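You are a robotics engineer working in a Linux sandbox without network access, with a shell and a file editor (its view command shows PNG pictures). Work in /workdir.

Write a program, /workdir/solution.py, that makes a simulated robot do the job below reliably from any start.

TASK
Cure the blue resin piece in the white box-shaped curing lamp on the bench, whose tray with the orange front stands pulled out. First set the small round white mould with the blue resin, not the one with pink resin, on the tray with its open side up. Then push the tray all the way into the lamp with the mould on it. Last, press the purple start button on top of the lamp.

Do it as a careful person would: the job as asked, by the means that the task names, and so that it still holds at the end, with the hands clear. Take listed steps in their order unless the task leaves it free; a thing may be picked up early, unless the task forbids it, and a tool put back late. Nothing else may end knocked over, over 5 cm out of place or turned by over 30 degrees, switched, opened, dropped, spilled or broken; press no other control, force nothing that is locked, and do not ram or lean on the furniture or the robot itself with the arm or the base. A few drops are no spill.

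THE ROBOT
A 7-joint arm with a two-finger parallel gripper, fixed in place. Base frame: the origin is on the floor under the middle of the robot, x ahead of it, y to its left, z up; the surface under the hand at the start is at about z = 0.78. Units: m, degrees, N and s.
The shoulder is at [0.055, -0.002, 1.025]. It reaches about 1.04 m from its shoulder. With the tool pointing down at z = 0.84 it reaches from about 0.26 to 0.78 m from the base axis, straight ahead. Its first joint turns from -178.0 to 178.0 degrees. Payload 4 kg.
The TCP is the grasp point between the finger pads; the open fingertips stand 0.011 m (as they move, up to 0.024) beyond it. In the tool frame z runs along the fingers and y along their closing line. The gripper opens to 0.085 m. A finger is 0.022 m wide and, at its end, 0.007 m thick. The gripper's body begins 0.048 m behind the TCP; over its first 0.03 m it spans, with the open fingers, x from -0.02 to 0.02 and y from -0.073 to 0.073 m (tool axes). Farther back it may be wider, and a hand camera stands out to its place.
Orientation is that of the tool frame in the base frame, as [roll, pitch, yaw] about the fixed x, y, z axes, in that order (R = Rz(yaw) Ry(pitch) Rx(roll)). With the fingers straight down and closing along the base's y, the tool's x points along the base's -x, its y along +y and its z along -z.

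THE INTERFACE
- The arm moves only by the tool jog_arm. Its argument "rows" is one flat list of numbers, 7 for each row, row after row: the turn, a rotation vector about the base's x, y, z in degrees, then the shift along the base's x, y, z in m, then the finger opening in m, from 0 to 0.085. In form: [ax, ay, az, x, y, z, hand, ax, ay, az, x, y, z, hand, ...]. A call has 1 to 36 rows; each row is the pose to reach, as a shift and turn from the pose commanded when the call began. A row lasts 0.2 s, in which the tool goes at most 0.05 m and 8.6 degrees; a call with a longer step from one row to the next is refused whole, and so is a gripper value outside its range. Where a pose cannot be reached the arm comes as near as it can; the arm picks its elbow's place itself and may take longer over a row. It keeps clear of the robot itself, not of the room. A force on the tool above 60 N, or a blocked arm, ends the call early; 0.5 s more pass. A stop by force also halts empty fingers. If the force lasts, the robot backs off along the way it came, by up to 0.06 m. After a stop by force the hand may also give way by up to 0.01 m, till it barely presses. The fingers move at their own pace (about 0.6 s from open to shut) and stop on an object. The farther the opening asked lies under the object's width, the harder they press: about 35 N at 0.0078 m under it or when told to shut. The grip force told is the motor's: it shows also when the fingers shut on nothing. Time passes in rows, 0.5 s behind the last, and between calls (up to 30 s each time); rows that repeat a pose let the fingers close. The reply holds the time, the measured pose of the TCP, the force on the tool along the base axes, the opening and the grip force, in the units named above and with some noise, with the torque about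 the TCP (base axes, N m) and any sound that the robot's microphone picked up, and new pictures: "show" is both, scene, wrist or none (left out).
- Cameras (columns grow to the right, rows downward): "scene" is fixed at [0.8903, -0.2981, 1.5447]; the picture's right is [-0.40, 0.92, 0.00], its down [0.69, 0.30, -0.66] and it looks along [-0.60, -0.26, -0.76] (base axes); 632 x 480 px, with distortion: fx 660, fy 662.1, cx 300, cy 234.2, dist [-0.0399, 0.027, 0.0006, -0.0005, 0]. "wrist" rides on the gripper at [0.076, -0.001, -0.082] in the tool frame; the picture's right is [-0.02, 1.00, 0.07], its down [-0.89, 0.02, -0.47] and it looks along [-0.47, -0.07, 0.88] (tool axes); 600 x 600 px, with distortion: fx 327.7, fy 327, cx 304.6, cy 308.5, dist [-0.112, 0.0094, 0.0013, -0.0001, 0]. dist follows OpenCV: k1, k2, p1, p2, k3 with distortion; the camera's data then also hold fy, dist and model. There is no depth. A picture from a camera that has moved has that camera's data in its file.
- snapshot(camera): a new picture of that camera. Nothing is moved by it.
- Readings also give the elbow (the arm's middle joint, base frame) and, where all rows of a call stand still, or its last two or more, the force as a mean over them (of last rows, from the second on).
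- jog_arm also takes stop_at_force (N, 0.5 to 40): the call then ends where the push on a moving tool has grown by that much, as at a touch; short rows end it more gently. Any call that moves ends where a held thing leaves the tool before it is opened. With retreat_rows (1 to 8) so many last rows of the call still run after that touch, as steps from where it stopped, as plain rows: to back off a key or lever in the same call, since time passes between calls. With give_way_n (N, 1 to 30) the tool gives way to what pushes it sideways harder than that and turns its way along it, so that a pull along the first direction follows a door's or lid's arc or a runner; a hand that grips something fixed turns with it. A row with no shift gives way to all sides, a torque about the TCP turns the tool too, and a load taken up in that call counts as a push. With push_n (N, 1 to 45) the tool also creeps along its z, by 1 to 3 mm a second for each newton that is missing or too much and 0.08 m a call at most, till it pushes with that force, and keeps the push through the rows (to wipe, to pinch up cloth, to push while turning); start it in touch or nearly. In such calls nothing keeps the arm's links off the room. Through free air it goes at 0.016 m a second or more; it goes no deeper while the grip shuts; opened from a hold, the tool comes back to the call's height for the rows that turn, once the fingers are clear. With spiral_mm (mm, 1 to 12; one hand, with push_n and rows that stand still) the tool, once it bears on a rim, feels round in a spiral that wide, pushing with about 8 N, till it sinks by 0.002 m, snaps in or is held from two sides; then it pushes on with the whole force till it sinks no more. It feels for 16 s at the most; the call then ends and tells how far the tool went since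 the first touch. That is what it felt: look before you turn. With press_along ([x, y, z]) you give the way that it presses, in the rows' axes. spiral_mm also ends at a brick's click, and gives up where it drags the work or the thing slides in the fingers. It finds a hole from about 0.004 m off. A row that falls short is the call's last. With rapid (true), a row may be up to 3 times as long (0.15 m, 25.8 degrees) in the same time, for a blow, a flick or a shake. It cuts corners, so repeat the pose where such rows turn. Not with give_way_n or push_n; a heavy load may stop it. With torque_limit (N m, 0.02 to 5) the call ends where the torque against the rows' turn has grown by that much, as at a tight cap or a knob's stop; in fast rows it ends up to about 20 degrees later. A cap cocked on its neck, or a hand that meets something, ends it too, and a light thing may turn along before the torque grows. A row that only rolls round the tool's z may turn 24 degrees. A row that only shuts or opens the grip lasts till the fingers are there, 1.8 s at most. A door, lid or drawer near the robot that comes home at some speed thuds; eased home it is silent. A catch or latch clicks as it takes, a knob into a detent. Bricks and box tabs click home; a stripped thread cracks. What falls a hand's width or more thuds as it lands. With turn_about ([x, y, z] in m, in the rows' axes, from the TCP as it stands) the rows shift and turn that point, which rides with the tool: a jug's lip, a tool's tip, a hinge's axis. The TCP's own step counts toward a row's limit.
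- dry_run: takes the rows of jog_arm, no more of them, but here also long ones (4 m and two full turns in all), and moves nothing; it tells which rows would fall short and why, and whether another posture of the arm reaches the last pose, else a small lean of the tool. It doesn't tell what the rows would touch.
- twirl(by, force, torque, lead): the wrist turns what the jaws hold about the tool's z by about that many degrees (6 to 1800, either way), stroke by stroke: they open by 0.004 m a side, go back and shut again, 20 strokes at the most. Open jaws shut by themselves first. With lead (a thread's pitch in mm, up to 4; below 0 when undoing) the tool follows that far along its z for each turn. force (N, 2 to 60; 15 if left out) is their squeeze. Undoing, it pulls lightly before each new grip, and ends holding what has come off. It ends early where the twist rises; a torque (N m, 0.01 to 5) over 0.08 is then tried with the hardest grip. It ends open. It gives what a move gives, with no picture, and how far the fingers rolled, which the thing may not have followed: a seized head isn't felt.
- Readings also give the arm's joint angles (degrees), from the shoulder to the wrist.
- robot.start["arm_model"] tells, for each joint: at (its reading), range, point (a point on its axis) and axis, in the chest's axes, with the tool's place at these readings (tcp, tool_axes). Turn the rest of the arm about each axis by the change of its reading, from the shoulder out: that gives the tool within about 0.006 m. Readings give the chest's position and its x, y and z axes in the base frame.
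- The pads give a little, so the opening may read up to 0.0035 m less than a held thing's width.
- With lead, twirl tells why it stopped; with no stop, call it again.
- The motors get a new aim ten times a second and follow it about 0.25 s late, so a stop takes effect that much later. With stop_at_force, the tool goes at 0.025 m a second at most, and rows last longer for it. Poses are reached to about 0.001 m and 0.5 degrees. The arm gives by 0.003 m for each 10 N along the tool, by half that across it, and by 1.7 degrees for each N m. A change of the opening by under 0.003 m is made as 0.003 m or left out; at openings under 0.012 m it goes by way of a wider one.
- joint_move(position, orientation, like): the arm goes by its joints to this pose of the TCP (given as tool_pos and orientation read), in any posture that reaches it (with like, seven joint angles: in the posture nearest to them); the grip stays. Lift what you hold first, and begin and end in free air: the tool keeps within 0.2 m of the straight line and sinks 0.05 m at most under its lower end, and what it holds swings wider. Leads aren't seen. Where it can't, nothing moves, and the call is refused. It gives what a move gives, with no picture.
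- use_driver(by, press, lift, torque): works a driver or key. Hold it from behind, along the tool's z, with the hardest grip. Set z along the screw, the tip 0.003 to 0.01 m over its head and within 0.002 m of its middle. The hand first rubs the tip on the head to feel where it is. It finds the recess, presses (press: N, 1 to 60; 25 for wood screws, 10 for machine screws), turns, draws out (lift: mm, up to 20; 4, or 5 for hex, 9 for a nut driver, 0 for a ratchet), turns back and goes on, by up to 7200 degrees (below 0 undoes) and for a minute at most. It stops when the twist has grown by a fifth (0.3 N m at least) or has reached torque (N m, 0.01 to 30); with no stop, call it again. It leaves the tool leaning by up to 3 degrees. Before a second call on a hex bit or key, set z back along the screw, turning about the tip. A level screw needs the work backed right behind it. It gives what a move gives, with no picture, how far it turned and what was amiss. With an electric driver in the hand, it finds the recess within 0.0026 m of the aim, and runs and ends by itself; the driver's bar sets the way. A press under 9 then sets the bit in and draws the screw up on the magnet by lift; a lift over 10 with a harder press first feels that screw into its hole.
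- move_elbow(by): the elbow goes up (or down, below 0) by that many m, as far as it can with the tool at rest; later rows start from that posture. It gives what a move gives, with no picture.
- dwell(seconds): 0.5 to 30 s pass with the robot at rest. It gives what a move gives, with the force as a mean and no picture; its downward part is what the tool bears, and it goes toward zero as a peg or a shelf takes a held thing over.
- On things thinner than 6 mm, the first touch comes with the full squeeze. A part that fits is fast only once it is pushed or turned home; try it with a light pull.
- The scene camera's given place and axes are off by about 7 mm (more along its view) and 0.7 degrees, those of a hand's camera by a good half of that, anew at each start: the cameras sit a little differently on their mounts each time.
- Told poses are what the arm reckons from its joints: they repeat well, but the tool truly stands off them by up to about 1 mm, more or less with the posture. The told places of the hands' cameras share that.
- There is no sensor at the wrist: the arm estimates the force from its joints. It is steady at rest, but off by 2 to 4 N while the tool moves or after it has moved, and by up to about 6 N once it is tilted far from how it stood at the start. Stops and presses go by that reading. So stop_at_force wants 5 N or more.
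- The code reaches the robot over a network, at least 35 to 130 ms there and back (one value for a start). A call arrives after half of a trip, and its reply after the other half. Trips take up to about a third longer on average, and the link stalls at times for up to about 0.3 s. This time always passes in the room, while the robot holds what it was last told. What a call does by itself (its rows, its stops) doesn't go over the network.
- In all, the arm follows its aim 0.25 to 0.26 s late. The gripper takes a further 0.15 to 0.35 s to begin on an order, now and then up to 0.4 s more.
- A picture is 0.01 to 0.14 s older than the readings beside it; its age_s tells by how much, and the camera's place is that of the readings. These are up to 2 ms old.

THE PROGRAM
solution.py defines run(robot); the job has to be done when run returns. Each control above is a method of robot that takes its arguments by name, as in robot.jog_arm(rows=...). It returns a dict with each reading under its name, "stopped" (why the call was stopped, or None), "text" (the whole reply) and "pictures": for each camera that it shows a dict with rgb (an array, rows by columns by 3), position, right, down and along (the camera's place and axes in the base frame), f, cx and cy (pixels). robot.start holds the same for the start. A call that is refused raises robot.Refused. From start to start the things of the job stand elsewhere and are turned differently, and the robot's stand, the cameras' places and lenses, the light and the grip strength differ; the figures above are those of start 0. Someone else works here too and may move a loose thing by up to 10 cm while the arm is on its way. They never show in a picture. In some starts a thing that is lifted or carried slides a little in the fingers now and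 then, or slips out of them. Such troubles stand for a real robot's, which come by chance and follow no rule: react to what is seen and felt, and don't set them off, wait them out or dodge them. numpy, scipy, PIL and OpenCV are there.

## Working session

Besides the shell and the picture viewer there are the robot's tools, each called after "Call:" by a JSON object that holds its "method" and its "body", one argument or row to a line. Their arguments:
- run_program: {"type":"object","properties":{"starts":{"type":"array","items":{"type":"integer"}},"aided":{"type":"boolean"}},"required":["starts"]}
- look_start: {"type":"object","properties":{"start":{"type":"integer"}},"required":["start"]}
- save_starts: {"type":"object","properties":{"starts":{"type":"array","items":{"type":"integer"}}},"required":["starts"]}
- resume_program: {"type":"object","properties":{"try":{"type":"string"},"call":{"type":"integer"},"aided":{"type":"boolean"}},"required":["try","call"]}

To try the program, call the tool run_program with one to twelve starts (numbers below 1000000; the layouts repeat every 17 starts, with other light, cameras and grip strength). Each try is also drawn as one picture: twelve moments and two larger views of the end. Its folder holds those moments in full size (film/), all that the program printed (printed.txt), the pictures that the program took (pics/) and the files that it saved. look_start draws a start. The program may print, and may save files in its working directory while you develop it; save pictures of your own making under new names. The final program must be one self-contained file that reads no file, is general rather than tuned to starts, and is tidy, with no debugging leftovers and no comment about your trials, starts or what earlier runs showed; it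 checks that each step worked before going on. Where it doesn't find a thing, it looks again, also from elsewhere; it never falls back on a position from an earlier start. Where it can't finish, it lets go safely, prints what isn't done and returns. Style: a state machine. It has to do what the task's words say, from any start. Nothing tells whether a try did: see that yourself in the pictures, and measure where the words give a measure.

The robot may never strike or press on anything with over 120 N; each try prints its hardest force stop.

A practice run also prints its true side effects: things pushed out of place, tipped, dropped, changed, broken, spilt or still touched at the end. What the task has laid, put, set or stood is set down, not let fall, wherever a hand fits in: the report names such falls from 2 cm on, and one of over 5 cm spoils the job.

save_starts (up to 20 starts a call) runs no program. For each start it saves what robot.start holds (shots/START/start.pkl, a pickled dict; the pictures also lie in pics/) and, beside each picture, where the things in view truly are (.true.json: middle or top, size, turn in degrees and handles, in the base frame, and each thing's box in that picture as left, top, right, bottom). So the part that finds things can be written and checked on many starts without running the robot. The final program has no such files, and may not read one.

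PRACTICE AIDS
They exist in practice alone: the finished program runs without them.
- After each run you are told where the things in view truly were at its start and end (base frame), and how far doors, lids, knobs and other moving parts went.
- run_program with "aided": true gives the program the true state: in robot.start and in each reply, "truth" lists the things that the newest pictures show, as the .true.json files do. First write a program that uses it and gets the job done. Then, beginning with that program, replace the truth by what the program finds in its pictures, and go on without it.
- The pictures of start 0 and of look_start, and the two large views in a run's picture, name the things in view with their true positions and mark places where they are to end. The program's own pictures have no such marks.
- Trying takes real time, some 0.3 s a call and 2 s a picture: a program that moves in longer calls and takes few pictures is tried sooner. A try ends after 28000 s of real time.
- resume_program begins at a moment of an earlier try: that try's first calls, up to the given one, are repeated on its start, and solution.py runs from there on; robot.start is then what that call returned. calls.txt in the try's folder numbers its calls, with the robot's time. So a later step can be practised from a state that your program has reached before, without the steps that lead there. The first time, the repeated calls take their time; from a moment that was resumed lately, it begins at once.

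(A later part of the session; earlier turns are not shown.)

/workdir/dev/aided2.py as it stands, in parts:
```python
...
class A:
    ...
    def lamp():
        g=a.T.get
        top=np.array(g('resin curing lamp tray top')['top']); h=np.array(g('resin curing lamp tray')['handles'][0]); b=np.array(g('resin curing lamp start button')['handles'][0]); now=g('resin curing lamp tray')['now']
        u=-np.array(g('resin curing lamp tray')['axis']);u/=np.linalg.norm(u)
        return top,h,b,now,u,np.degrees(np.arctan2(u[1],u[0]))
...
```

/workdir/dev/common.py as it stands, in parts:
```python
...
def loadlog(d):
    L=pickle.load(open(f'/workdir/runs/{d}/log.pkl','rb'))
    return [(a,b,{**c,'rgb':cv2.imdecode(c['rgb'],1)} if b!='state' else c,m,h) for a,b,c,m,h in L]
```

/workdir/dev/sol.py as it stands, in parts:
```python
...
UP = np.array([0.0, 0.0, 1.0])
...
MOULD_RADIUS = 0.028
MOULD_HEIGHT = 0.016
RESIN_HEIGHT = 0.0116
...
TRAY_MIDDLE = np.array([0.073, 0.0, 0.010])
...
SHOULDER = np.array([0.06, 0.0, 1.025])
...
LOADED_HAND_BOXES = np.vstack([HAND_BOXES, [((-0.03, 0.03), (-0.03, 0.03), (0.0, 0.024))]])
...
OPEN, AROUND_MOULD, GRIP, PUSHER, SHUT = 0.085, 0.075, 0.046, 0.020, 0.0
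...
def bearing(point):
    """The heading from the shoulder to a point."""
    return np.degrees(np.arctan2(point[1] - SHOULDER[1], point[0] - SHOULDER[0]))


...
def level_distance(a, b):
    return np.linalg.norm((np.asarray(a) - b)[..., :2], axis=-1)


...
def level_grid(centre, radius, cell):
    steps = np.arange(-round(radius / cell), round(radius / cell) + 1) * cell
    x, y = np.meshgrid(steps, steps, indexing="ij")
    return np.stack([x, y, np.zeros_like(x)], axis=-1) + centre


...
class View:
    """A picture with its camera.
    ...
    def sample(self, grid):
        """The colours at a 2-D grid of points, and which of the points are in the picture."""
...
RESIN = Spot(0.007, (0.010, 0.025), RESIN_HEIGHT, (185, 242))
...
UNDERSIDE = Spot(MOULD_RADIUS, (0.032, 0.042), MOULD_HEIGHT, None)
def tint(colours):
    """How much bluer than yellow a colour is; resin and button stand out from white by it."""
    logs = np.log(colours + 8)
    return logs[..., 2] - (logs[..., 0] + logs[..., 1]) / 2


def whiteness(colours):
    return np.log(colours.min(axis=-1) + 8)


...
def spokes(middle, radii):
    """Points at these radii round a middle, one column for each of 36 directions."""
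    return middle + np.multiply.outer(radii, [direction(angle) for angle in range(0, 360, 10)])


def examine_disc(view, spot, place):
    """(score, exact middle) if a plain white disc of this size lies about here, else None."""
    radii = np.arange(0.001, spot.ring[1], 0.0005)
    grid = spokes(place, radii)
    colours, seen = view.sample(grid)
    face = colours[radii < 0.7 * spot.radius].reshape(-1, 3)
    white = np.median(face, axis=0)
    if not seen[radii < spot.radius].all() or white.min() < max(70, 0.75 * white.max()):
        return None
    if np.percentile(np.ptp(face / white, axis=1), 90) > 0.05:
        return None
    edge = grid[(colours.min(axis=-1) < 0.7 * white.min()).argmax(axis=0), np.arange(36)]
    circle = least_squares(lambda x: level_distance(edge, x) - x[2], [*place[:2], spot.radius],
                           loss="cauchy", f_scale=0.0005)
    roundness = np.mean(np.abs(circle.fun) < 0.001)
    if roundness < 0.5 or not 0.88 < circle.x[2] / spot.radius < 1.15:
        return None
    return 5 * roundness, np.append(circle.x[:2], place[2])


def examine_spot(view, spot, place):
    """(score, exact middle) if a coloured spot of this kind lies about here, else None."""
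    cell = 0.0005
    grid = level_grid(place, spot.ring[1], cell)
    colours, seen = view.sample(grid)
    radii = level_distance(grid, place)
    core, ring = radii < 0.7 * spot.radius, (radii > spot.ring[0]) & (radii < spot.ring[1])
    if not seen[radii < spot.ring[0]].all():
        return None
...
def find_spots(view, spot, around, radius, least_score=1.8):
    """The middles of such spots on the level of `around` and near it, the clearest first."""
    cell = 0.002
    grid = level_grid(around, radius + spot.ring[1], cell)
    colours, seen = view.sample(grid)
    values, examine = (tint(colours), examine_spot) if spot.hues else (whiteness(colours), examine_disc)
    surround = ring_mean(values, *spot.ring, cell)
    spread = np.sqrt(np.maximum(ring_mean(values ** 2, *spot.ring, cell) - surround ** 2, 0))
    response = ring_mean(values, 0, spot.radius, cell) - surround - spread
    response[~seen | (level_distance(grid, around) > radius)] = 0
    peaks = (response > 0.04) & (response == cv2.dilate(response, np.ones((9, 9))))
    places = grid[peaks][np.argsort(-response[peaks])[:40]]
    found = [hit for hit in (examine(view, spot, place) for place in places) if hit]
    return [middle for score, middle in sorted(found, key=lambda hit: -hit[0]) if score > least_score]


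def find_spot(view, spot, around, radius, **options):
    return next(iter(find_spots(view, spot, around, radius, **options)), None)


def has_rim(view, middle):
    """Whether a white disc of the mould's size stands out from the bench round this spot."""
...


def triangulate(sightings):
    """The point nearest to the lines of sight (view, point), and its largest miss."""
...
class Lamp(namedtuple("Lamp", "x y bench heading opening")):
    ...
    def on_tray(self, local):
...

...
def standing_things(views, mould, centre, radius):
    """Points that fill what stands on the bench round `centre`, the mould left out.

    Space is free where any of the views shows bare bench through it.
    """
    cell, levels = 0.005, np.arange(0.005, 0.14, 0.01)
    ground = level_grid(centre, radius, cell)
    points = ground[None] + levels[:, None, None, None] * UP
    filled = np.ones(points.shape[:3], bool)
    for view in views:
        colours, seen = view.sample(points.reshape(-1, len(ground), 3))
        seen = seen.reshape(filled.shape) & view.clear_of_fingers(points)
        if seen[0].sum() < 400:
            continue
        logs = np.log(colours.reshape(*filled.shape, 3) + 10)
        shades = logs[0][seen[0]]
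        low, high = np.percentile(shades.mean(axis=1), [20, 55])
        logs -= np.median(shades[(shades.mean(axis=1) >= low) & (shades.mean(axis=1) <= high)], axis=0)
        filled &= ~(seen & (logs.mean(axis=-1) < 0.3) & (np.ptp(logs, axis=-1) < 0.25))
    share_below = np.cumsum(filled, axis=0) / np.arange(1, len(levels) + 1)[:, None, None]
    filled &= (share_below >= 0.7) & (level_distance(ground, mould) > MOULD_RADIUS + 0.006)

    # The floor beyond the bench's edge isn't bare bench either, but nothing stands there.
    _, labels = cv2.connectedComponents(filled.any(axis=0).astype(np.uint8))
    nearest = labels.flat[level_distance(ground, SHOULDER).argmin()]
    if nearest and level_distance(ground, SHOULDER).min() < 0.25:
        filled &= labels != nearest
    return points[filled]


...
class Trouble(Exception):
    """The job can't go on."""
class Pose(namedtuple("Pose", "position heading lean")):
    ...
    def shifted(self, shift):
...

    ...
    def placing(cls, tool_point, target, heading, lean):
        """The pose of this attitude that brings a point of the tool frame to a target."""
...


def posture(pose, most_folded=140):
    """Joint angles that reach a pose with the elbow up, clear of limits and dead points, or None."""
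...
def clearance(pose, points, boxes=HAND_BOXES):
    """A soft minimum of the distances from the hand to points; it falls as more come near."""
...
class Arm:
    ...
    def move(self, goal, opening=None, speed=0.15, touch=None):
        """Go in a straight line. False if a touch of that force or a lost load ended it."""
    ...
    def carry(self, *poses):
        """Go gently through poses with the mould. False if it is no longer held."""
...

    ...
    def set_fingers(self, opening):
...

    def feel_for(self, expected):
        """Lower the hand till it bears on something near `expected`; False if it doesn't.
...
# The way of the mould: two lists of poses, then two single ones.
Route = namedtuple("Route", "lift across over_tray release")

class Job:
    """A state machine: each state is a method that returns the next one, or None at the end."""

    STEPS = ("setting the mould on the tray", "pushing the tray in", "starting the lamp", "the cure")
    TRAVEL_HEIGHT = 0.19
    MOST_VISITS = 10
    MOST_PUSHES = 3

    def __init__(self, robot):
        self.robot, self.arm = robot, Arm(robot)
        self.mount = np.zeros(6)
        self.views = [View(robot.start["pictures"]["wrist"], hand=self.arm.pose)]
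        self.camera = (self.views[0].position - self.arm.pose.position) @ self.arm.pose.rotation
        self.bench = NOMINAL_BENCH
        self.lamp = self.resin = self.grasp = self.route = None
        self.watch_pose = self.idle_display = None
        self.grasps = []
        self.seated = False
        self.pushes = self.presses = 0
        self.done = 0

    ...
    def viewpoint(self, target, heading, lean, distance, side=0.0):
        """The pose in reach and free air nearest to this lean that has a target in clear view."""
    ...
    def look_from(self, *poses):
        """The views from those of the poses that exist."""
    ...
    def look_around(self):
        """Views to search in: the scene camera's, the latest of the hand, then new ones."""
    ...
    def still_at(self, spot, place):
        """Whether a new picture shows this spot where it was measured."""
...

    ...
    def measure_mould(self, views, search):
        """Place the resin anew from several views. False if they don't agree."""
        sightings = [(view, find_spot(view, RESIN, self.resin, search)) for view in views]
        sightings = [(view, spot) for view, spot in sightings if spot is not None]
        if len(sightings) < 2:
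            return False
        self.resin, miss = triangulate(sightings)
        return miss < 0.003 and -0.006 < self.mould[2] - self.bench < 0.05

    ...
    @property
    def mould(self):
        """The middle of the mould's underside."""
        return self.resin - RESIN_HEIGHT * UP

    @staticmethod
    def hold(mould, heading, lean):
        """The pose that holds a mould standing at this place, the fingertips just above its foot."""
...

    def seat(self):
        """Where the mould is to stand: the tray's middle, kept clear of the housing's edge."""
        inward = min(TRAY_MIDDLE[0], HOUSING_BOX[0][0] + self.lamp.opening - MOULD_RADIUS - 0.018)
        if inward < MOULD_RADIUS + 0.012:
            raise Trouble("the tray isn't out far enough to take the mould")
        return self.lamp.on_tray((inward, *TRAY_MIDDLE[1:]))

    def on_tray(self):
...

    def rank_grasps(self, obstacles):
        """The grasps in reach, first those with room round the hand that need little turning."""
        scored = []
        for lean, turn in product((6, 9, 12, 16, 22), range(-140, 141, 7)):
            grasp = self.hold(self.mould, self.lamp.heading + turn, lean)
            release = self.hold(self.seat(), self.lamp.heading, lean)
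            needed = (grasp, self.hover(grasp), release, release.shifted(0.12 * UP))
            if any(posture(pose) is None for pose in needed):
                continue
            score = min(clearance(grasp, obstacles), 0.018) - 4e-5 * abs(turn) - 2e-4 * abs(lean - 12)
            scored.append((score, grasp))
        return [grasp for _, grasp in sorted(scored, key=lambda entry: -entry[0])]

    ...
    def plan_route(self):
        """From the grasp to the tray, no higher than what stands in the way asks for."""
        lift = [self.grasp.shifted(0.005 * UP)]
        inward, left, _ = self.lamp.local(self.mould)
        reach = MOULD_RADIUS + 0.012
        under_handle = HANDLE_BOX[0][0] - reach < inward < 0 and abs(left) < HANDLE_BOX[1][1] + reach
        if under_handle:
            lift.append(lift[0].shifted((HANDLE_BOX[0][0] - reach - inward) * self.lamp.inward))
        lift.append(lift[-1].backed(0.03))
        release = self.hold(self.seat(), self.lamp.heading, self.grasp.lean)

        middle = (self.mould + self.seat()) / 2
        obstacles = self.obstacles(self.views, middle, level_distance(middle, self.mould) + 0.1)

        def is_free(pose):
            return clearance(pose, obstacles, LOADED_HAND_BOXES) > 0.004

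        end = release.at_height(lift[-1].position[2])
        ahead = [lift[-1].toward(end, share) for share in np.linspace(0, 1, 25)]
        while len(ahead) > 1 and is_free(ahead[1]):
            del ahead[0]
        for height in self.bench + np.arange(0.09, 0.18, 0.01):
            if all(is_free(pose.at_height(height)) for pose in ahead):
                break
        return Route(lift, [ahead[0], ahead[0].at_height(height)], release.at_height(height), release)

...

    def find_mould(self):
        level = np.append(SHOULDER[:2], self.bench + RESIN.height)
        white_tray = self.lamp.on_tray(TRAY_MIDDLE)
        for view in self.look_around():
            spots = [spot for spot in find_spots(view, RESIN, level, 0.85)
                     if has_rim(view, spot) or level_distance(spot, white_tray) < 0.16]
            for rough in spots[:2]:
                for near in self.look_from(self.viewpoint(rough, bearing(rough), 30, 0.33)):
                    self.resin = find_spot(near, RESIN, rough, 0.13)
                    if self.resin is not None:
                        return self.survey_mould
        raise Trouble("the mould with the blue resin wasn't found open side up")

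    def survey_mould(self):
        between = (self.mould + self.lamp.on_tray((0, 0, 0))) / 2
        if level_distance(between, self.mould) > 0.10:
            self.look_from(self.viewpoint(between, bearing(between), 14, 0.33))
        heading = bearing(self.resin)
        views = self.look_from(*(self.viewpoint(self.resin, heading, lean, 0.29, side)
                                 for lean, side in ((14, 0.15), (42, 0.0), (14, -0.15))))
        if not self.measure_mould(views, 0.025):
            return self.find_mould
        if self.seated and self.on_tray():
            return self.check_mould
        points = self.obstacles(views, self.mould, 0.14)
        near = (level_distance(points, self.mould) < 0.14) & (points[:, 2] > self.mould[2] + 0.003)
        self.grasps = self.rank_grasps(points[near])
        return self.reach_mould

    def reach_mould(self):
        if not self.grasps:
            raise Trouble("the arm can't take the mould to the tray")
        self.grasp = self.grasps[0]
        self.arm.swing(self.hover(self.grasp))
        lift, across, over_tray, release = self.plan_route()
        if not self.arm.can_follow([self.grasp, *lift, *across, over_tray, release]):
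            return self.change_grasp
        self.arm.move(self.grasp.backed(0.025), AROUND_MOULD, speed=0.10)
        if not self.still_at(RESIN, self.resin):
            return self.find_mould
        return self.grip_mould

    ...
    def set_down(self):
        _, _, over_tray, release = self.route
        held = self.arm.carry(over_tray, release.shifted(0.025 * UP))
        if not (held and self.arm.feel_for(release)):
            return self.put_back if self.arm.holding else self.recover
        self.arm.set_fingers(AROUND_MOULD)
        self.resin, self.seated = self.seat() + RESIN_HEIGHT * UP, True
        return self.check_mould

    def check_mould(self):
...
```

```bash
cd /workdir && cat dev/debug_tail.py dev/sabotage.py dev/build.sh dev/t11.py dev/common.py; ls; ls runs 2>/dev/null | tail -30
```

```text
# ---- development instrumentation
import pickle as _pk, functools as _ft, time as _tm
_LOG=[]; _OUT=[]
def _say(*a): _OUT.append(' '.join(str(np.round(x,4).tolist()) if isinstance(x,(np.ndarray,float,Lamp)) else str(x) for x in a))
class _Spy:
    def __init__(s,r): s._r=r; s.start=r.start; s.Refused=r.Refused; s.state='start'
    def __getattr__(s,n):
        f=getattr(s._r,n)
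        def g(**k):
            try: r=f(**k)
            except s.Refused as e: _say('   REFUSED',n,str(e)[:200]); raise
            if n=='dry_run': _say('   dry',r['text'][:300])
            elif 'tool_pos' in r and n!='dwell':
                _say('  ',n[:5],r['time'],r['tool_pos'],'F',r['force'],'w',r['gripper_width'],r['grasp_force'],np.round(r['joint angles']).astype(int).tolist(),(r['stopped'] or '')[:40],r.get('heard',''),'SHORT' if 'out of reach' in r['text'] else '')
            if n=='snapshot' and k['camera']=='scene': _LOG.append((s.state,'scene',r['pictures']['scene'],None,None))
            return r
        return g
def _wrap(n):
    f=getattr(Job,n)
    @_ft.wraps(f)
    def g(self):
        self.robot.state=n; _say('STATE',n); t=_tm.process_time(); _STATES.append(n)
        r=f(self)
        if n in('survey_lamp','check_mould','check_tray'): _say('  lamp',self.lamp,'button',self.lamp.button,'mount',self.mount)
        if n in('survey_mould','check_mould') and self.resin is not None: _say('  mould',self.mould,'grasp',self.grasp and (round(self.grasp.heading),self.grasp.lean))
        _LOG.append((n,'state',dict(lamp=self.lamp and tuple(self.lamp),resin=self.resin,grasp=self.grasp and tuple(self.grasp),path=self.route and [tuple(self.route.release)],cpu=_tm.process_time()-t),self.mount,None))
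        return r
    setattr(Job,n,g)
_STATES=[]
for _n in 'find_lamp survey_lamp find_mould survey_mould reach_mould change_grasp grip_mould carry_mould confirm_lamp put_back recover set_down check_mould push_tray check_tray press_start check_start wait_for_cure'.split(): _wrap(_n)
_look=Job.look
def _look2(self):
    v=_look(self); _LOG.append((self.robot.state,'wrist',v.picture,self.mount,tuple(v.hand))); return v
Job.look=_look2
def _still(self,spot,place):
    v=self.look(); seen=find_spot(v,spot,place,0.02,least_score=0.9); ex=None if seen is None else examine_spot(v,spot,seen)
    _say('   still', 'BUTTON' if spot is BUTTON else 'RESIN', None if seen is None else float(level_distance(seen,place)), ex and float(ex[0]))
    return seen is not None and level_distance(seen, place) < 0.7 * spot.radius
Job.still_at=_still
def same_reading(first, second):
    c=float(cv2.matchTemplate(first, second[6:-6, 6:-6], cv2.TM_CCOEFF_NORMED).max()); _say('   display',c); return c>0.93
def run(robot):
    try: Job(_Spy(robot)).run()
    finally:
        normal='find_lamp survey_lamp find_mould survey_mould reach_mould grip_mould carry_mould confirm_lamp set_down check_mould push_tray check_tray press_start check_start wait_for_cure'
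        if ' '.join(_STATES)!=normal: print(' '.join(_STATES))
        open('out.txt','w').write('\n'.join(_OUT)+'\n')
        _pk.dump([(a,b,{**c,'rgb':cv2.imencode('.png',c['rgb'])[1]} if b!='state' else c,d,e) for a,b,c,d,e in _LOG],open('log.pkl','wb'))

_K={(632.2, 308.2): 41, (640.6, 311.5): 45, (634.3, 307.7): 46}
def _which(self):
    p=self.robot.start['pictures']['scene']; return _K[(round(float(p['f']),1),round(float(p['cx']),1))]
_seat=Job.seat; _sd=Job.set_down; _first=[True]
Job.seat=lambda self: self.lamp.on_tray((0.055,-0.125,0.0)) if _first[0] and _which(self)==41 else _seat(self)
_cl=Job.confirm_lamp; _sa=Job.still_at
def confirm_lamp(self):
    if _which(self)==45: raise Trouble('forced')
    if _which(self)==46 and _first[0]:
        _first[0]=False; Job.still_at=lambda *a: _sa(*a) and False
        r=_cl(self); Job.still_at=_sa; return r
    return self.set_down if _first[0] else _cl(self)
Job.confirm_lamp=confirm_lamp
def set_down(self):
    r=_sd(self)
    if _first[0]:
        _first[0]=False; self.seated=False; return self.recover
    return r
Job.set_down=set_down
def push_tray(self): return None
Job.push_tray=push_tray
cd /workdir; cat dev/sol.py dev/debug_tail.py > solution.py
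from common import *
import sol,glob,time
from sol import *
for r,T in (('014_start46',[0.303,-0.561,0.795]),('012_start40',[0.103,-0.308,0.798])):
    L=loadlog(r); k=[i for i,x in enumerate(L) if x[0]=='recover' and x[1]=='wrist'][0]; out=[]
    for a,b,c,m,h in L[k:]:
        if b=='state': continue
        v=View(c,m) if b=='wrist' else View(c); px=proj(c,np.array(T))[0]
        f=find_spots(v,UNDERSIDE,np.array([0.06,0,T[2]]),0.85)
        inview=v.sample(np.array([[T]]))[1][0,0]
        if f or inview: out.append('%s%s:%s'%(b[0],px.astype(int),[(int(1000*level_distance(q,T)),round(float((examine_disc(v,UNDERSIDE,q) or [0])[0]),1)) for q in f]))
    print(r,' '.join(out))
n=0;t=time.time();bad=[]
for d in sorted(glob.glob('/workdir/runs/01[013]_*')):
    L=loadlog(d.split('/')[-1]); z=[c['lamp'][2] for a,b,c,m,h in L if b=='state'][-1]
    for a,b,c,m,h in L:
        if b!='state' and a in('find_mould','survey_mould','reach_mould'):
            v=View(c,m) if b=='wrist' else View(c); n+=1
            for q in find_spots(v,UNDERSIDE,np.array([0.06,0,z+0.016]),0.85): bad.append((d[-3:],b[0],q[:2].round(2).tolist()))
print(n,'views',(time.time()-t)/n,'false',len(bad),bad[:30])
import json,pickle,numpy as np,cv2,sys
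sys.path.insert(0,'/workdir'); sys.path.insert(0,'/workdir/dev')
np.set_printoptions(precision=4,suppress=True,linewidth=200)
def load(s):
    d=pickle.load(open(f'/workdir/shots/{s}/start.pkl','rb'))
    T=json.load(open(f'/workdir/shots/{s}/pics/000_scene.true.json'))['things']+json.load(open(f'/workdir/shots/{s}/pics/000_wrist.true.json'))['things']
    return d,truth(T)
def truth(T):
    g=lambda n:[t for t in T if t['name']==n][0]
    t=dict(m=np.array(g('resin mould')['centre']),top=np.array(g('resin curing lamp tray top')['top']),h=np.array(g('resin curing lamp tray')['handles'][0]),b=np.array(g('resin curing lamp start button')['handles'][0]),now=g('resin curing lamp tray')['now'],all=T)
    t['z0']=t['m'][2]-0.008
    u=t['top']-t['h'];u[2]=0;u/=np.linalg.norm(u);t['u']=u;t['l']=np.cross([0,0,1],u); t['hd']=np.degrees(np.arctan2(u[1],u[0]))
    return t
def proj(p,P):
    R=np.array([p['right'],p['down'],p['along']]); X=(np.atleast_2d(P)-p['position'])@R.T
    K=np.array([[p['f'],0,p['cx']],[0,p['fy'],p['cy']],[0,0,1]])
    return cv2.projectPoints(X,np.zeros(3),np.zeros(3),K,np.array(p['dist'],float))[0][:,0]
def loadlog(d):
    L=pickle.load(open(f'/workdir/runs/{d}/log.pkl','rb'))
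    return [(a,b,{**c,'rgb':cv2.imdecode(c['rgb'],1)} if b!='state' else c,m,h) for a,b,c,m,h in L]
dev
pics
runs
shots
solution.py
start0
010_start111
011_start101
011_start112
011_start113
011_start114
011_start115
011_start116
011_start117
011_start118
011_start119
011_start120
011_start121
011_start6
012_start40
012_start41
012_start42
012_start43
012_start44
012_start55
013_start100
013_start114
013_start122
013_start123
013_start124
013_start125
013_start40
013_start42
014_start41
014_start45
014_start46
```

```bash
cd /workdir/dev && cp sol_v14.py ../solution.py && cat > t12.py <<'E'
from common import *
import sol,glob,time,pickle
from sol import *
items=[]
def crop(v,q):
    g=level_grid(q,0.042,0.00075); c,s=v.sample(g); return np.clip(c,0,255).astype(np.uint8)
def stats(v,q):
    radii = np.arange(0.001, 0.042, 0.0005)
    c,s=v.sample(spokes(q,radii))
    core=np.median(c[radii<0.005].reshape(-1,3),axis=0); ring=np.median(c[(radii>0.010)&(radii<0.02)].reshape(-1,3),axis=0)
    face=c[radii<0.022].reshape(-1,3); w=np.median(face,axis=0)
    return float(np.ptp(core/ring)), float(np.abs(core/ring-1).max()), float(np.percentile(np.abs(face/w-1).max(axis=1),90))
for r,T in (('014_start46',[0.303,-0.561,0.795]),('012_start40',[0.103,-0.308,0.798])):
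    L=loadlog(r); k=[i for i,x in enumerate(L) if x[0]=='recover' and x[1]=='wrist'][0]
    for a,b,c,m,h in L[k:]:
        if b=='state': continue
        v=View(c,m) if b=='wrist' else View(c)
        for q in find_spots(v,UNDERSIDE,np.array([0.06,0,T[2]]),0.85):
            items.append((level_distance(q,T)<0.03,b,crop(v,q),stats(v,q),q))
for d in sorted(glob.glob('/workdir/runs/01[013]_*')):
    L=loadlog(d.split('/')[-1]); z=[c['lamp'][2] for a,b,c,m,h in L if b=='state'][-1]
    for a,b,c,m,h in L:
        if b!='state' and a in('find_mould','survey_mould','reach_mould'):
            v=View(c,m) if b=='wrist' else View(c)
            for q in find_spots(v,UNDERSIDE,np.array([0.06,0,z+0.016]),0.85): items.append((False,b,crop(v,q),stats(v,q),q))
items.sort(key=lambda i:(not i[0],i[3][0]))
tiles=[]
for t,b,c,s,q in items:
    c=c.copy(); cv2.putText(c,('T' if t else 'F')+b[0]+' %.3f'%s[0],(2,10),0,0.38,(0,255,0) if t else (255,0,0),1); cv2.putText(c,'%.3f %.3f'%s[1:],(2,108),0,0.38,(255,255,0),1); tiles.append(c)
while len(tiles)%13: tiles.append(tiles[0]*0)
cv2.imwrite('/workdir/dev/discs.png',np.vstack([np.hstack(tiles[i:i+13]) for i in range(0,len(tiles),13)])[...,::-1])
E
time python3 t12.py
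```

```text
real	1m16.279s
user	1m13.385s
sys	0m2.129s
```

View /workdir/dev/discs.png

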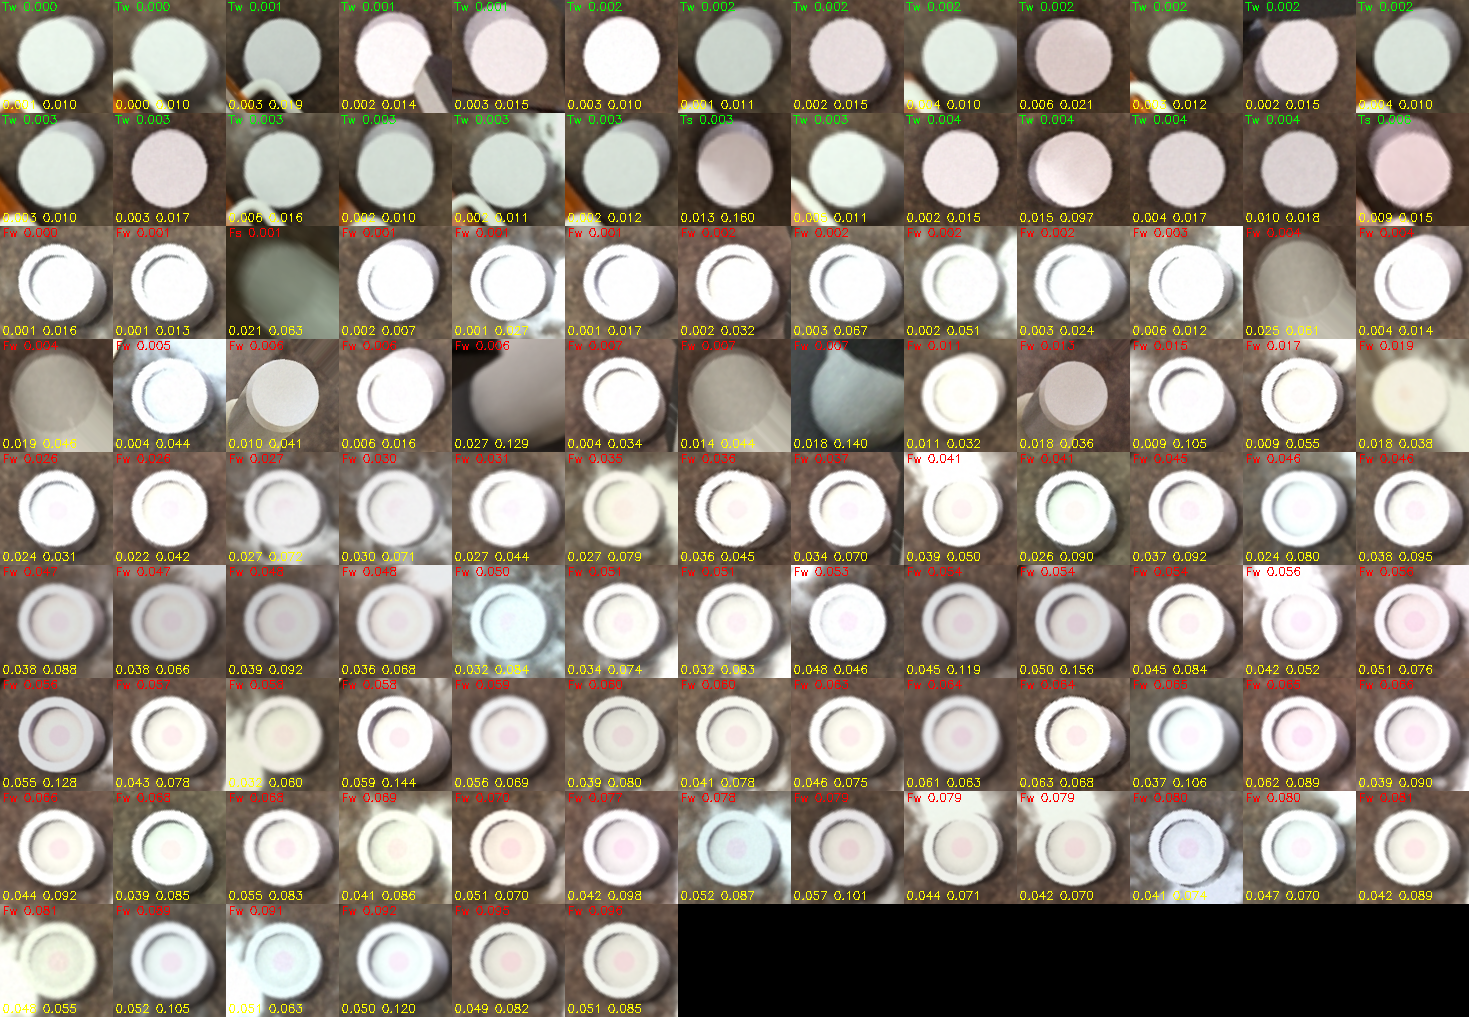

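```bash
cd /workdir/dev && python3 - <<'E'
s=open('t12.py').read()
a=s.index('def stats'); b=s.index('for r,T in')
s=s[:a]+'''def stats(v,q):
    face=cv2.blur(v.sample(spokes(q,np.linspace(-0.9,0.9,100)*0.028))[0][...,1],(3,5))
    rim=np.minimum(np.maximum.accumulate(face),np.maximum.accumulate(face[::-1])[::-1])
    return float((1-face/rim).max()),float(np.median(face)/255),float(np.linalg.norm(v.position-q))
'''+s[b:]
open('t12.py','w').write(s)
E
time python3 t12.py
```

```text
real	1m13.567s
user	1m12.116s
sys	0m1.931s
```

View /workdir/dev/discs.png

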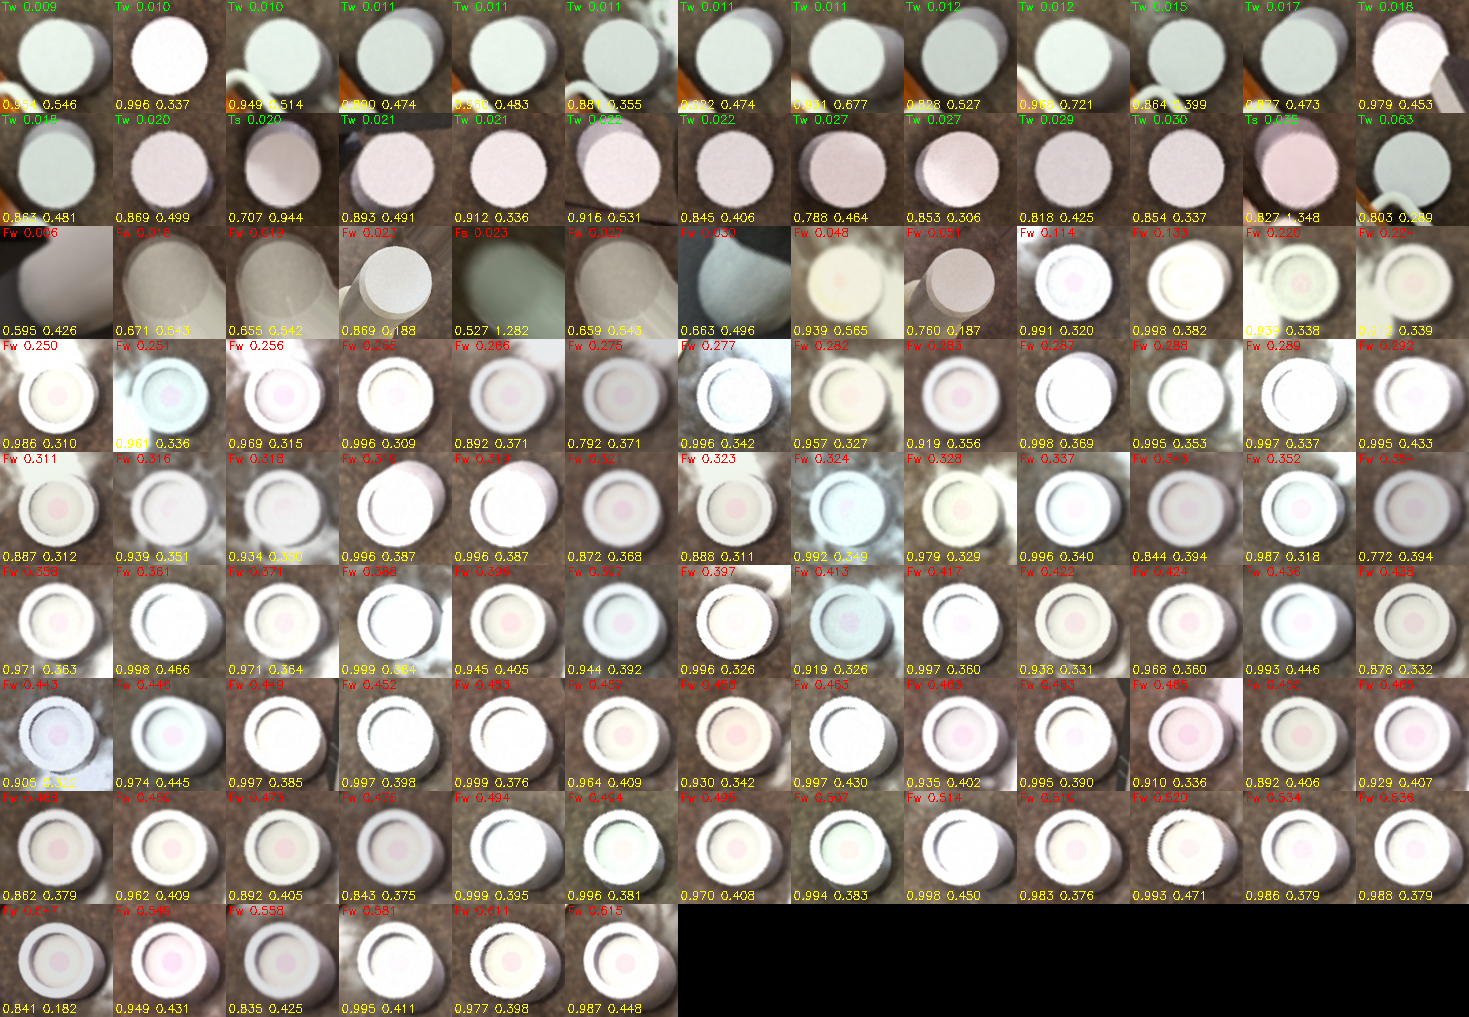

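```bash
cd /workdir/dev && cp sol.py sol_v15a.py && python3 - <<'E'
s=open('sol.py').read()
def rep(a,b,n=1):
    global s
    assert s.count(a)==n,(a,s.count(a))
    s=s.replace(a,b)

a=s.index('def examine_disc'); b=s.index('def examine_spot')
s=s[:a]+'''def examine_disc(view, spot, place):
    """(score, exact middle) if a flat white disc of this size lies about here, else None."""
    radii = np.arange(0.001, spot.ring[1], 0.0005)
    grid = spokes(place, radii)
    colours, seen = view.sample(grid)
    white = np.median(colours[radii < 0.7 * spot.radius], axis=(0, 1))
    if not seen[radii < spot.radius].all() or white.min() < max(70, 0.7 * white.max()):
        return None
    edge = grid[(colours.min(axis=-1) < 0.7 * white.min()).argmax(axis=0), np.arange(grid.shape[1])]
    circle = least_squares(lambda x: level_distance(edge, x) - x[2], [*place[:2], spot.radius],
                           loss="cauchy", f_scale=0.0005)
    middle, roundness = np.append(circle.x[:2], place[2]), np.mean(np.abs(circle.fun) < 0.001)
    if roundness < 0.5 or not 0.88 < circle.x[2] / spot.radius < 1.15:
        return None

    # The hollow of a mould that stands open side up shows as a dip in brightness.
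    across = view.sample(spokes(middle, np.linspace(-0.9, 0.9, 100) * spot.radius))[0]
    across = cv2.blur(across[..., 1], (3, 5))
    level = np.minimum(np.maximum.accumulate(across), np.maximum.accumulate(across[::-1])[::-1])
    return (5 * roundness, middle) if (across > 0.91 * level).all() else None


'''+s[b:]
rep('''    values, examine = (tint(colours), examine_spot) if spot.hues else (whiteness(colours), examine_disc)
''','''    measure, examine = (tint, examine_spot) if spot.hues else (whiteness, examine_disc)
    values = measure(colours)
''')
rep('''    # The floor beyond the bench's edge isn't bare bench either, but nothing stands there.
''','''    # The floor beyond the bench's edge isn't bare bench either, but nothing rises there.
''')
rep("        filled &= labels != nearest\n","        filled[1:] &= labels != nearest\n")
rep('''Route = namedtuple("Route", "lift across over_tray release")''','''Route = namedtuple("Route", "lift across above release")''')
s=s.replace('over_tray','above')
rep('''        self.lamp = self.resin = self.grasp = self.route = None
        self.watch_pose = self.idle_display = None
''','''        self.lamp = self.grasp = self.route = None
        self.mould = None  # the middle of the side that it stands on
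        self.face = RESIN  # what it shows on top
        self.goal = None  # the place where it is to stand next, and the hand's heading there
        self.watch_pose = self.idle_display = None
''')
rep("level_distance(seen, place) < 0.7 * spot.radius","level_distance(seen, place) < 0.0055")
rep('''        """Place the resin anew from several views. False if they don't agree."""
        sightings = [(view, find_spot(view, RESIN, self.resin, search)) for view in views]
''','''        """Place the mould anew from several views. False if they don't agree."""
        sightings = [(view, find_spot(view, self.face, self.mark, search)) for view in views]
''')
rep('''        self.resin, miss = triangulate(sightings)
''','''        mark, miss = triangulate(sightings)
        self.mould = mark - self.face.height * UP
''')
rep('''    def mould(self):
        """The middle of the mould's underside."""
        return self.resin - RESIN_HEIGHT * UP
''','''    def mark(self):
        """The middle of the spot by which the mould is seen."""
        return self.mould + self.face.height * UP
''')
rep('''        """Where the mould is to stand: the tray's middle, kept clear of the housing's edge."""''','''        """The goal on the tray: its middle, kept clear of the housing's edge."""''')
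rep('''        return self.lamp.on_tray((inward, *TRAY_MIDDLE[1:]))
''','''        return self.lamp.on_tray((inward, *TRAY_MIDDLE[1:])), self.lamp.heading

    def turning_place(self):
        """The nearest goal on the bench where the hand has room to turn the mould over."""
        obstacles = self.obstacles(self.views, self.mould, 0.42)
        obstacles = np.unique(np.round(obstacles, 2), axis=0)
        places = level_grid(np.append(self.mould[:2], self.bench), 0.24, 0.03).reshape(-1, 3)
        places = places[np.argsort(level_distance(places, self.mould))]
        for place, turn in product(places, sorted(range(-105, 106, 15), key=abs)):
            heading = bearing(place) + turn
            poses = [self.hold(place, heading, lean) for lean in np.linspace(*self.TURNING_LEANS, 5)]
            if (all(posture(pose.shifted(rise * UP)) is not None for pose in poses for rise in (0, 0.05))
                    and all(clearance(pose, obstacles, LOADED_HAND_BOXES) > 0.006 for pose in poses)):
                return place, heading
        raise Trouble("there is no room to turn the mould over")
''')
rep('''        scored = []
        for lean, turn in product((6, 9, 12, 16, 22), range(-140, 141, 7)):
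            grasp = self.hold(self.mould, self.lamp.heading + turn, lean)
            release = self.hold(self.seat(), self.lamp.heading, lean)
''','''        scored = []
        for lean, turn in product((6, 9, 12, 16, 22), range(-140, 141, 7)):
            release = self.hold(*self.goal, lean)
            grasp = self.hold(self.mould, release.heading + turn, lean)
''')
rep('"""From the grasp to the tray, no higher','"""From the grasp to the goal, no higher')
rep('''        release = self.hold(self.seat(), self.lamp.heading, self.grasp.lean)

        middle = (self.mould + self.seat()) / 2
''','''        release = self.hold(*self.goal, self.grasp.lean)

        middle = (self.mould + release.position) / 2
''')
a=s.index('    def find_mould'); b=s.index('    def survey_mould')
s=s[:a]+'''    def find_mould(self):
        """Search for the blue resin, and failing that for a mould that lies upside down."""
        white_tray = self.lamp.on_tray(TRAY_MIDDLE)
        for face in (RESIN, UNDERSIDE):
            level = np.append(SHOULDER[:2], self.bench + face.height)
            for view in self.look_around():
                spots = [spot for spot in find_spots(view, face, level, 0.85)
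                         if has_rim(view, spot) or level_distance(spot, white_tray) < 0.16]
                for rough in spots[:2]:
                    for near in self.look_from(self.viewpoint(rough, bearing(rough), 30, 0.33)):
                        mark = find_spot(near, face, rough, 0.13)
                        if mark is not None:
                            self.face, self.mould = face, mark - face.height * UP
                            return self.survey_mould
        raise Trouble("the mould with the blue resin wasn't found")

'''+s[b:]
rep('''        heading = bearing(self.resin)
        views = self.look_from(*(self.viewpoint(self.resin, heading, lean, 0.29, side)
''','''        views = self.look_from(*(self.viewpoint(self.mark, bearing(self.mark), lean, 0.29, side)
''')
rep('''        if self.seated and self.on_tray():
            return self.check_mould
''','''        if self.face is UNDERSIDE:
            self.goal = self.turning_place()
        elif self.seated and self.on_tray():
            return self.check_mould
        else:
            self.goal = self.seat()
''')
rep('''raise Trouble("the arm can't take the mould to the tray")''','''raise Trouble("the arm finds no way to take the mould")''')
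rep("self.still_at(RESIN, self.resin)","self.still_at(self.face, self.mark)",3)
rep('''            return self.recover
        return self.confirm_lamp
''','''            return self.recover
        return self.set_down if self.face is UNDERSIDE else self.confirm_lamp
''')
rep('''        self.resin, self.seated = self.seat() + RESIN_HEIGHT * UP, True
        return self.check_mould
''','''        self.mould, self.seated = self.goal[0], self.face is RESIN
        return self.check_mould if self.seated else self.turn_over

    def turn_over(self):
        """Give the mould two quarter turns, standing it on its rim to grip it anew."""
        heading, (before, after) = self.goal[1], self.TURNING_LEANS
        foot = self.mould + self.arm.pose.position - self.route.release.position
        flat, on_rim, aloft = (foot + height * UP for height in (MOULD_HEIGHT / 2, MOULD_RADIUS, 0.045))
        for in_hand, start, end in (((-0.007, 0, 0.016), flat, on_rim), ((0.006, 0, 0.017), on_rim, flat)):
            grasp, lifted, turned, release = (
                Pose.placing(in_hand, middle, heading, lean)
                for middle, lean in ((start, before), (aloft, before), (aloft, after), (end, after)))
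            self.arm.move(self.arm.pose.shifted(0.015 * UP), speed=0.05)
            self.arm.move(lifted)
            self.arm.move(grasp.shifted(0.002 * UP), speed=0.03)
            self.arm.set_fingers(GRIP)
            if not (self.arm.carry(lifted, turned) and self.arm.feel_for(release)):
                break
            self.arm.set_fingers(AROUND_MOULD)
        self.arm.set_fingers(AROUND_MOULD)
        self.arm.move(self.route.release.shifted(0.06 * UP))
        return self.recover
''')
rep('''    TRAVEL_HEIGHT = 0.19
''','''    TRAVEL_HEIGHT = 0.19
    TURNING_LEANS = (57, -33)
''')
assert 'self.resin' not in s
open('sol.py','w').write(s)

d=open('debug_tail.py').read()
d=d.replace('self.resin is not None','self.mould is not None').replace('resin=self.resin','resin=None if self.mould is None else self.mark,goal=self.goal').replace('set_down check_mould push_tray check_tray press_start check_start wait_for_cure\'.split()','set_down turn_over check_mould push_tray check_tray press_start check_start wait_for_cure\'.split()')
d=d.replace("else examine_spot(v,spot,seen)","else (examine_spot if spot.hues else examine_disc)(v,spot,seen)").replace("< 0.7 * spot.radius","< 0.0055").replace("'grasp',self.grasp and","'goal',self.goal,'grasp',self.grasp and")
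open('debug_tail.py','w').write(d)
E
python3 -m pyflakes sol.py 2>/dev/null; python3 -c "import sol"; for r in 014_start46 012_start40; do echo $r; grep -n "STATE" ../runs/$r/out.txt | head -20; wc -l ../runs/$r/calls.txt; done; sed -n 1,90p ../runs/012_start40/calls.txt | cut -c1-120
```

```text
014_start46
1:STATE find_lamp
3:STATE survey_lamp
9:STATE find_mould
11:STATE survey_mould
17:STATE reach_mould
22:STATE grip_mould
29:STATE carry_mould
35:STATE recover
39:STATE find_mould
98 ../runs/014_start46/calls.txt
012_start40
1:STATE find_lamp
3:STATE survey_lamp
9:STATE find_mould
11:STATE survey_mould
17:STATE reach_mould
23:STATE grip_mould
29:STATE carry_mould
33:STATE recover
37:STATE find_mould
92 ../runs/012_start40/calls.txt
1 0.1 s snapshot
2 7.8 s joint_move
3 8.9 s dwell
4 9.0 s snapshot
5 16.2 s joint_move
6 17.3 s dwell
7 17.4 s snapshot
8 23.3 s joint_move
9 24.4 s dwell
10 24.5 s snapshot
11 27.1 s joint_move
12 28.3 s dwell
13 28.4 s snapshot
14 35.4 s joint_move
15 36.5 s dwell
16 36.6 s snapshot
17 36.9 s snapshot
18 43.8 s joint_move
19 44.8 s dwell
20 45.0 s snapshot
21 47.0 s joint_move
22 48.2 s dwell
23 48.3 s snapshot
24 51.3 s joint_move
25 52.4 s dwell
26 52.5 s snapshot
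27 55.3 s joint_move
28 56.5 s dwell
29 56.6 s snapshot
30 59.7 s joint_move
31 60.8 s dwell
32 60.9 s snapshot
33 63.0 s joint_move
34 63.7 s dry_run
35 65.9 s jog_arm
36 67.0 s dwell
37 67.2 s snapshot
38 69.0 s jog_arm
39 71.6 s jog_arm
40 72.4 s jog_arm
41 73.5 s dwell
42 73.7 s snapshot
43 75.7 s jog_arm
44 76.5 s jog_arm
45 78.3 s jog_arm
46 80.1 s jog_arm
47 81.3 s jog_arm
48 82.6 s jog_arm
49 83.8 s jog_arm
50 86.4 s dwell
51 87.5 s dwell
52 87.6 s snapshot
53 87.8 s snapshot
54 91.2 s joint_move
55 92.3 s dwell
56 92.4 s snapshot
57 93.4 s joint_move
58 94.5 s dwell
59 94.6 s snapshot
60 95.6 s joint_move
61 96.7 s dwell
62 96.8 s snapshot
63 99.2 s joint_move
64 100.3 s dwell
65 100.4 s snapshot
66 102.6 s joint_move
67 103.7 s dwell
68 103.8 s snapshot
69 106.1 s joint_move
70 107.2 s dwell
71 107.3 s snapshot
72 109.5 s joint_move
73 110.6 s dwell
74 110.7 s snapshot
75 114.2 s joint_move
76 115.4 s dwell
77 115.5 s snapshot
78 117.7 s joint_move
79 118.8 s dwell
80 118.9 s snapshot
81 123.7 s joint_move
82 124.8 s dwell
83 124.9 s snapshot
84 127.0 s joint_move
85 128.4 s dwell
86 128.5 s snapshot
87 134.7 s joint_move
88 135.8 s dwell
89 135.9 s snapshot
90 138.1 s joint_move
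```

```bash
cd /workdir && sh dev/build.sh && sed -n 44,58p runs/014_start46/calls.txt
```

```text
44 73.0 s jog_arm
45 73.9 s jog_arm
46 75.7 s jog_arm
47 79.4 s jog_arm
48 81.4 s jog_arm
49 83.2 s jog_arm
50 84.2 s jog_arm
51 85.7 s jog_arm
52 86.9 s jog_arm
53 89.5 s dwell
54 90.7 s dwell
55 90.8 s snapshot
56 90.9 s snapshot
57 95.1 s joint_move
58 96.2 s dwell
```

Call:
{"method": "resume_program", "body": {
  "try": "012_start40",
  "call": 52
}}

```text
start 40: the program ran to its end; ended at 1016 s after 586 calls; force stops 0; side effects: mould1 tipped; picture: runs/015_start40/film.png
truly, at the start (base frame, m): resin mould middle [0.027, -0.348, 0.79], turned 173.0 degrees; resin curing lamp tray top top [0.461, -0.568, 0.792], turned -139.0 degrees; resin curing lamp tray middle [0.446, -0.551, 0.797], slid to 0.1152 (shut 0.0, open 0.125); resin curing lamp start button middle [0.464, -0.665, 0.869], slid to -0.0 (shut 0.0, open 0.003); paint bottle middle [0.397, -0.32, 0.831], turned -49.0 degrees; paint bottle middle [0.519, -0.254, 0.831], turned -49.0 degrees; bead dish middle [0.613, -0.186, 0.804], turned -49.0 degrees; paint shaker power switch middle [0.648, -0.423, 0.829], turned to -0.0 degrees (shut 0.0, open 48.0); lid middle [0.704, -0.101, 0.861], turned -139.0 degrees
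truly, at the end (base frame, m): resin mould middle [0.156, -0.316, 0.79], turned 147.0 degrees; resin curing lamp tray top top [0.461, -0.568, 0.792], turned -139.0 degrees; resin curing lamp tray middle [0.446, -0.551, 0.797], slid to 0.1152 (shut 0.0, open 0.125); resin curing lamp start button middle [0.464, -0.665, 0.869], slid to -0.0 (shut 0.0, open 0.003); resin mould middle [0.135, -0.482, 0.79], turned -49.0 degrees; paint bottle middle [0.397, -0.32, 0.831], turned -49.0 degrees; leather patch middle [0.059, -0.563, 0.784], turned -38.0 degrees; stamping top drawer middle [0.227, -0.371, 0.644], slid to 0.0 (shut 0.0, open 0.39); leather patch middle [-0.03, -0.613, 0.784], turned -56.0 degrees
truly, parts that move: resin curing lamp tray slides from 0 (shut) to 125 (open) mm: 115.2 at the start, 115.2 to 115.2 on the way, 115.2 at the end; resin curing lamp start button slides from 0 (shut) to 3 (open) mm: -0 at the start, -0 to -0 on the way, -0 at the end; paint shaker power switch turns from 0 (shut) to 48 (open) degrees: -0 at the start, -0 to -0 on the way, -0 at the end; stamping top drawer slides from 0 (shut) to 390 (open) mm: 0 at the start, 0 to 0 on the way, 0 at the end; embossing roller bed slides from 0 (shut) to 175 (open) mm: 0 at the start, 0 to 0 on the way, 0 at the end; embossing roller crank turns from 0 (shut) to 450 (open) degrees: 0 at the start, 0 to 0 on the way, 0 at the end; paint shaker cup turns from 0 (shut) to 360 (open) degrees: 0 at the start, 0 to 0 on the way, 0 at the end; stamping second drawer slides from 0 (shut) to 390 (open) mm: 0 at the start, 0 to 0 on the way, 0 at the end
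Not done: setting the mould on the tray, pushing the tray in, starting the lamp, the cure; the step find_mould kept failing.
find_lamp survey_lamp find_mould survey_mould reach_mould find_mould survey_mould reach_mould find_mould survey_mould reach_mould find_mould survey_mould reach_mould find_mould survey_mould reach_mould find_mould survey_mould reach_mould find_mould survey_mould reach_mould find_mould survey_mould reach_mould find_mould survey_mould reach_mould find_mould survey_mould reach_mould
```

```bash
cd /workdir/dev && grep -n -A8 "STATE survey_mould" ../runs/015_start40/out.txt | head -30 | cut -c1-220; grep still ../runs/015_start40/out.txt | head -3; cat > t13.py <<'E'
from common import *
from sol import *
L=loadlog('015_start40')
k=[i for i,x in enumerate(L) if x[0]=='reach_mould' and x[1]=='wrist'][0]
st=L[k-1][2]; v=View(L[k][2],L[k][3]); q=st['resin']; print(st)
g=level_grid(q,0.06,0.0002); c,s=v.sample(g)
cv2.imwrite('x.png',np.hstack([v.rgb,c[:600,:600].astype(np.uint8)])[...,::-1])
print(examine_disc(v,UNDERSIDE,q), find_spots(v,UNDERSIDE,q,0.02))
E
python3 t13.py
```

```text
24:STATE survey_mould
25-   joint 178.4 [0.2299, -0.3375, 1.0116] F [1.5, 2.8, -1.1] w 0.0852 0.0 [-67, 3, -4, 112, 1, 51, -2]   
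26-   joint 182.9 [0.2481, -0.2111, 0.9883] F [1.2, 0.6, 1.5] w 0.0852 0.0 [-38, -7, 0, 126, 12, 51, -50]   
27-   joint 187.4 [0.101, -0.246, 0.9928] F [0.5, 1.6, -0.9] w 0.0852 0.1 [-77, -12, 3, 128, 1, 54, -3]   
28-   joint 192.1 [-0.0499, -0.2539, 0.9878] F [1.7, -0.2, -1.1] w 0.0852 0.0 [-118, -8, 6, 127, -11, 51, 48]   
29-  mould [0.1032, -0.3084, 0.7825] goal (array([-0.07677976, -0.4583989 ,  0.78315803]), np.float64(-1.6143605299717905)) grasp None
30-STATE reach_mould
31-   joint 198.3 [0.075, -0.3, 0.9803] F [-0.7, 1.0, -1.7] w 0.0852 0.1 [-100, 2, -3, 118, -10, 58, 86]   
32-   dry every row is in reach
--
52:STATE survey_mould
53-   joint 261.4 [0.2528, -0.3424, 1.0117] F [-1.8, 2.2, 1.5] w 0.0852 0.1 [-62, 5, -1, 110, 0, 51, -1]   
54-   joint 266.0 [0.2842, -0.1987, 0.9883] F [0.4, 1.5, -0.4] w 0.0852 0.0 [-34, -5, -2, 124, 12, 50, -47]   
55-   joint 270.4 [0.1393, -0.2389, 1.0276] F [0.5, 1.1, 0.3] w 0.0852 0.0 [-69, -17, 2, 125, 1, 58, -3]   
56-   joint 274.8 [-0.0035, -0.286, 0.9874] F [1.2, 2.6, -0.1] w 0.0852 0.1 [-106, -6, 6, 126, -11, 50, 45]   
57-  mould [0.1562, -0.3162, 0.7822] goal (array([-0.05383219, -0.46623933,  0.78315803]), np.float64(1.2796689207792156)) grasp (-16, 9)
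58-STATE reach_mould
59-   joint 283.4 [0.1171, -0.3166, 0.9787] F [-1.1, 1.1, -0.3] w 0.0852 0.0 [-92, 6, -1, 114, -14, 60, 100]   
60-   dry every row is in reach
--
80:STATE survey_mould
81-   joint 347.6 [0.2533, -0.3429, 1.0116] F [-1.0, 3.5, 0.7] w 0.0852 0.1 [-62, 5, -1, 110, 1, 51, -2]   
82-   joint 351.9 [0.2838, -0.1981, 0.988] F [2.4, -0.2, -0.1] w 0.0852 0.0 [-34, -5, -2, 124, 12, 50, -48]   
83-   joint 356.2 [0.1391, -0.2397, 1.0275] F [2.6, 2.6, 0.7] w 0.0852 0.1 [-69, -17, 2, 125, 1, 58, -3]   
84-   joint 360.7 [-0.0033, -0.2862, 0.9874] F [3.4, 2.3, 0.6] w 0.0852 0.0 [-106, -6, 6, 126, -11, 50, 45]   
85-  mould [0.1561, -0.3163, 0.782] goal (array([-0.05390479, -0.46629859,  0.78315803]), np.float64(1.2729274792129672)) grasp (1, 12)
86-STATE reach_mould
87-   joint 369.8 [0.1163, -0.3169, 0.9786] F [-1.4, 1.1, 2.0] w 0.0852 0.0 [-92, 7, -1, 114, -14, 60, 100]   
88-   dry every row is in reach
--
   still RESIN None None
   still RESIN None None
   still RESIN None None
{'lamp': (np.float64(0.41300746280961576), np.float64(-0.5127597753435124), np.float64(0.7831580269272259), np.float64(-49.121778427466154), np.float64(0.11545270511651004)), 'resin': array([ 0.1032, -0.3084,  0.7985]), 'goal': (array([-0.0768, -0.4584,  0.7832]), np.float64(-1.6143605299717905)), 'grasp': None, 'path': None, 'cpu': 2.353759247}
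None []
```

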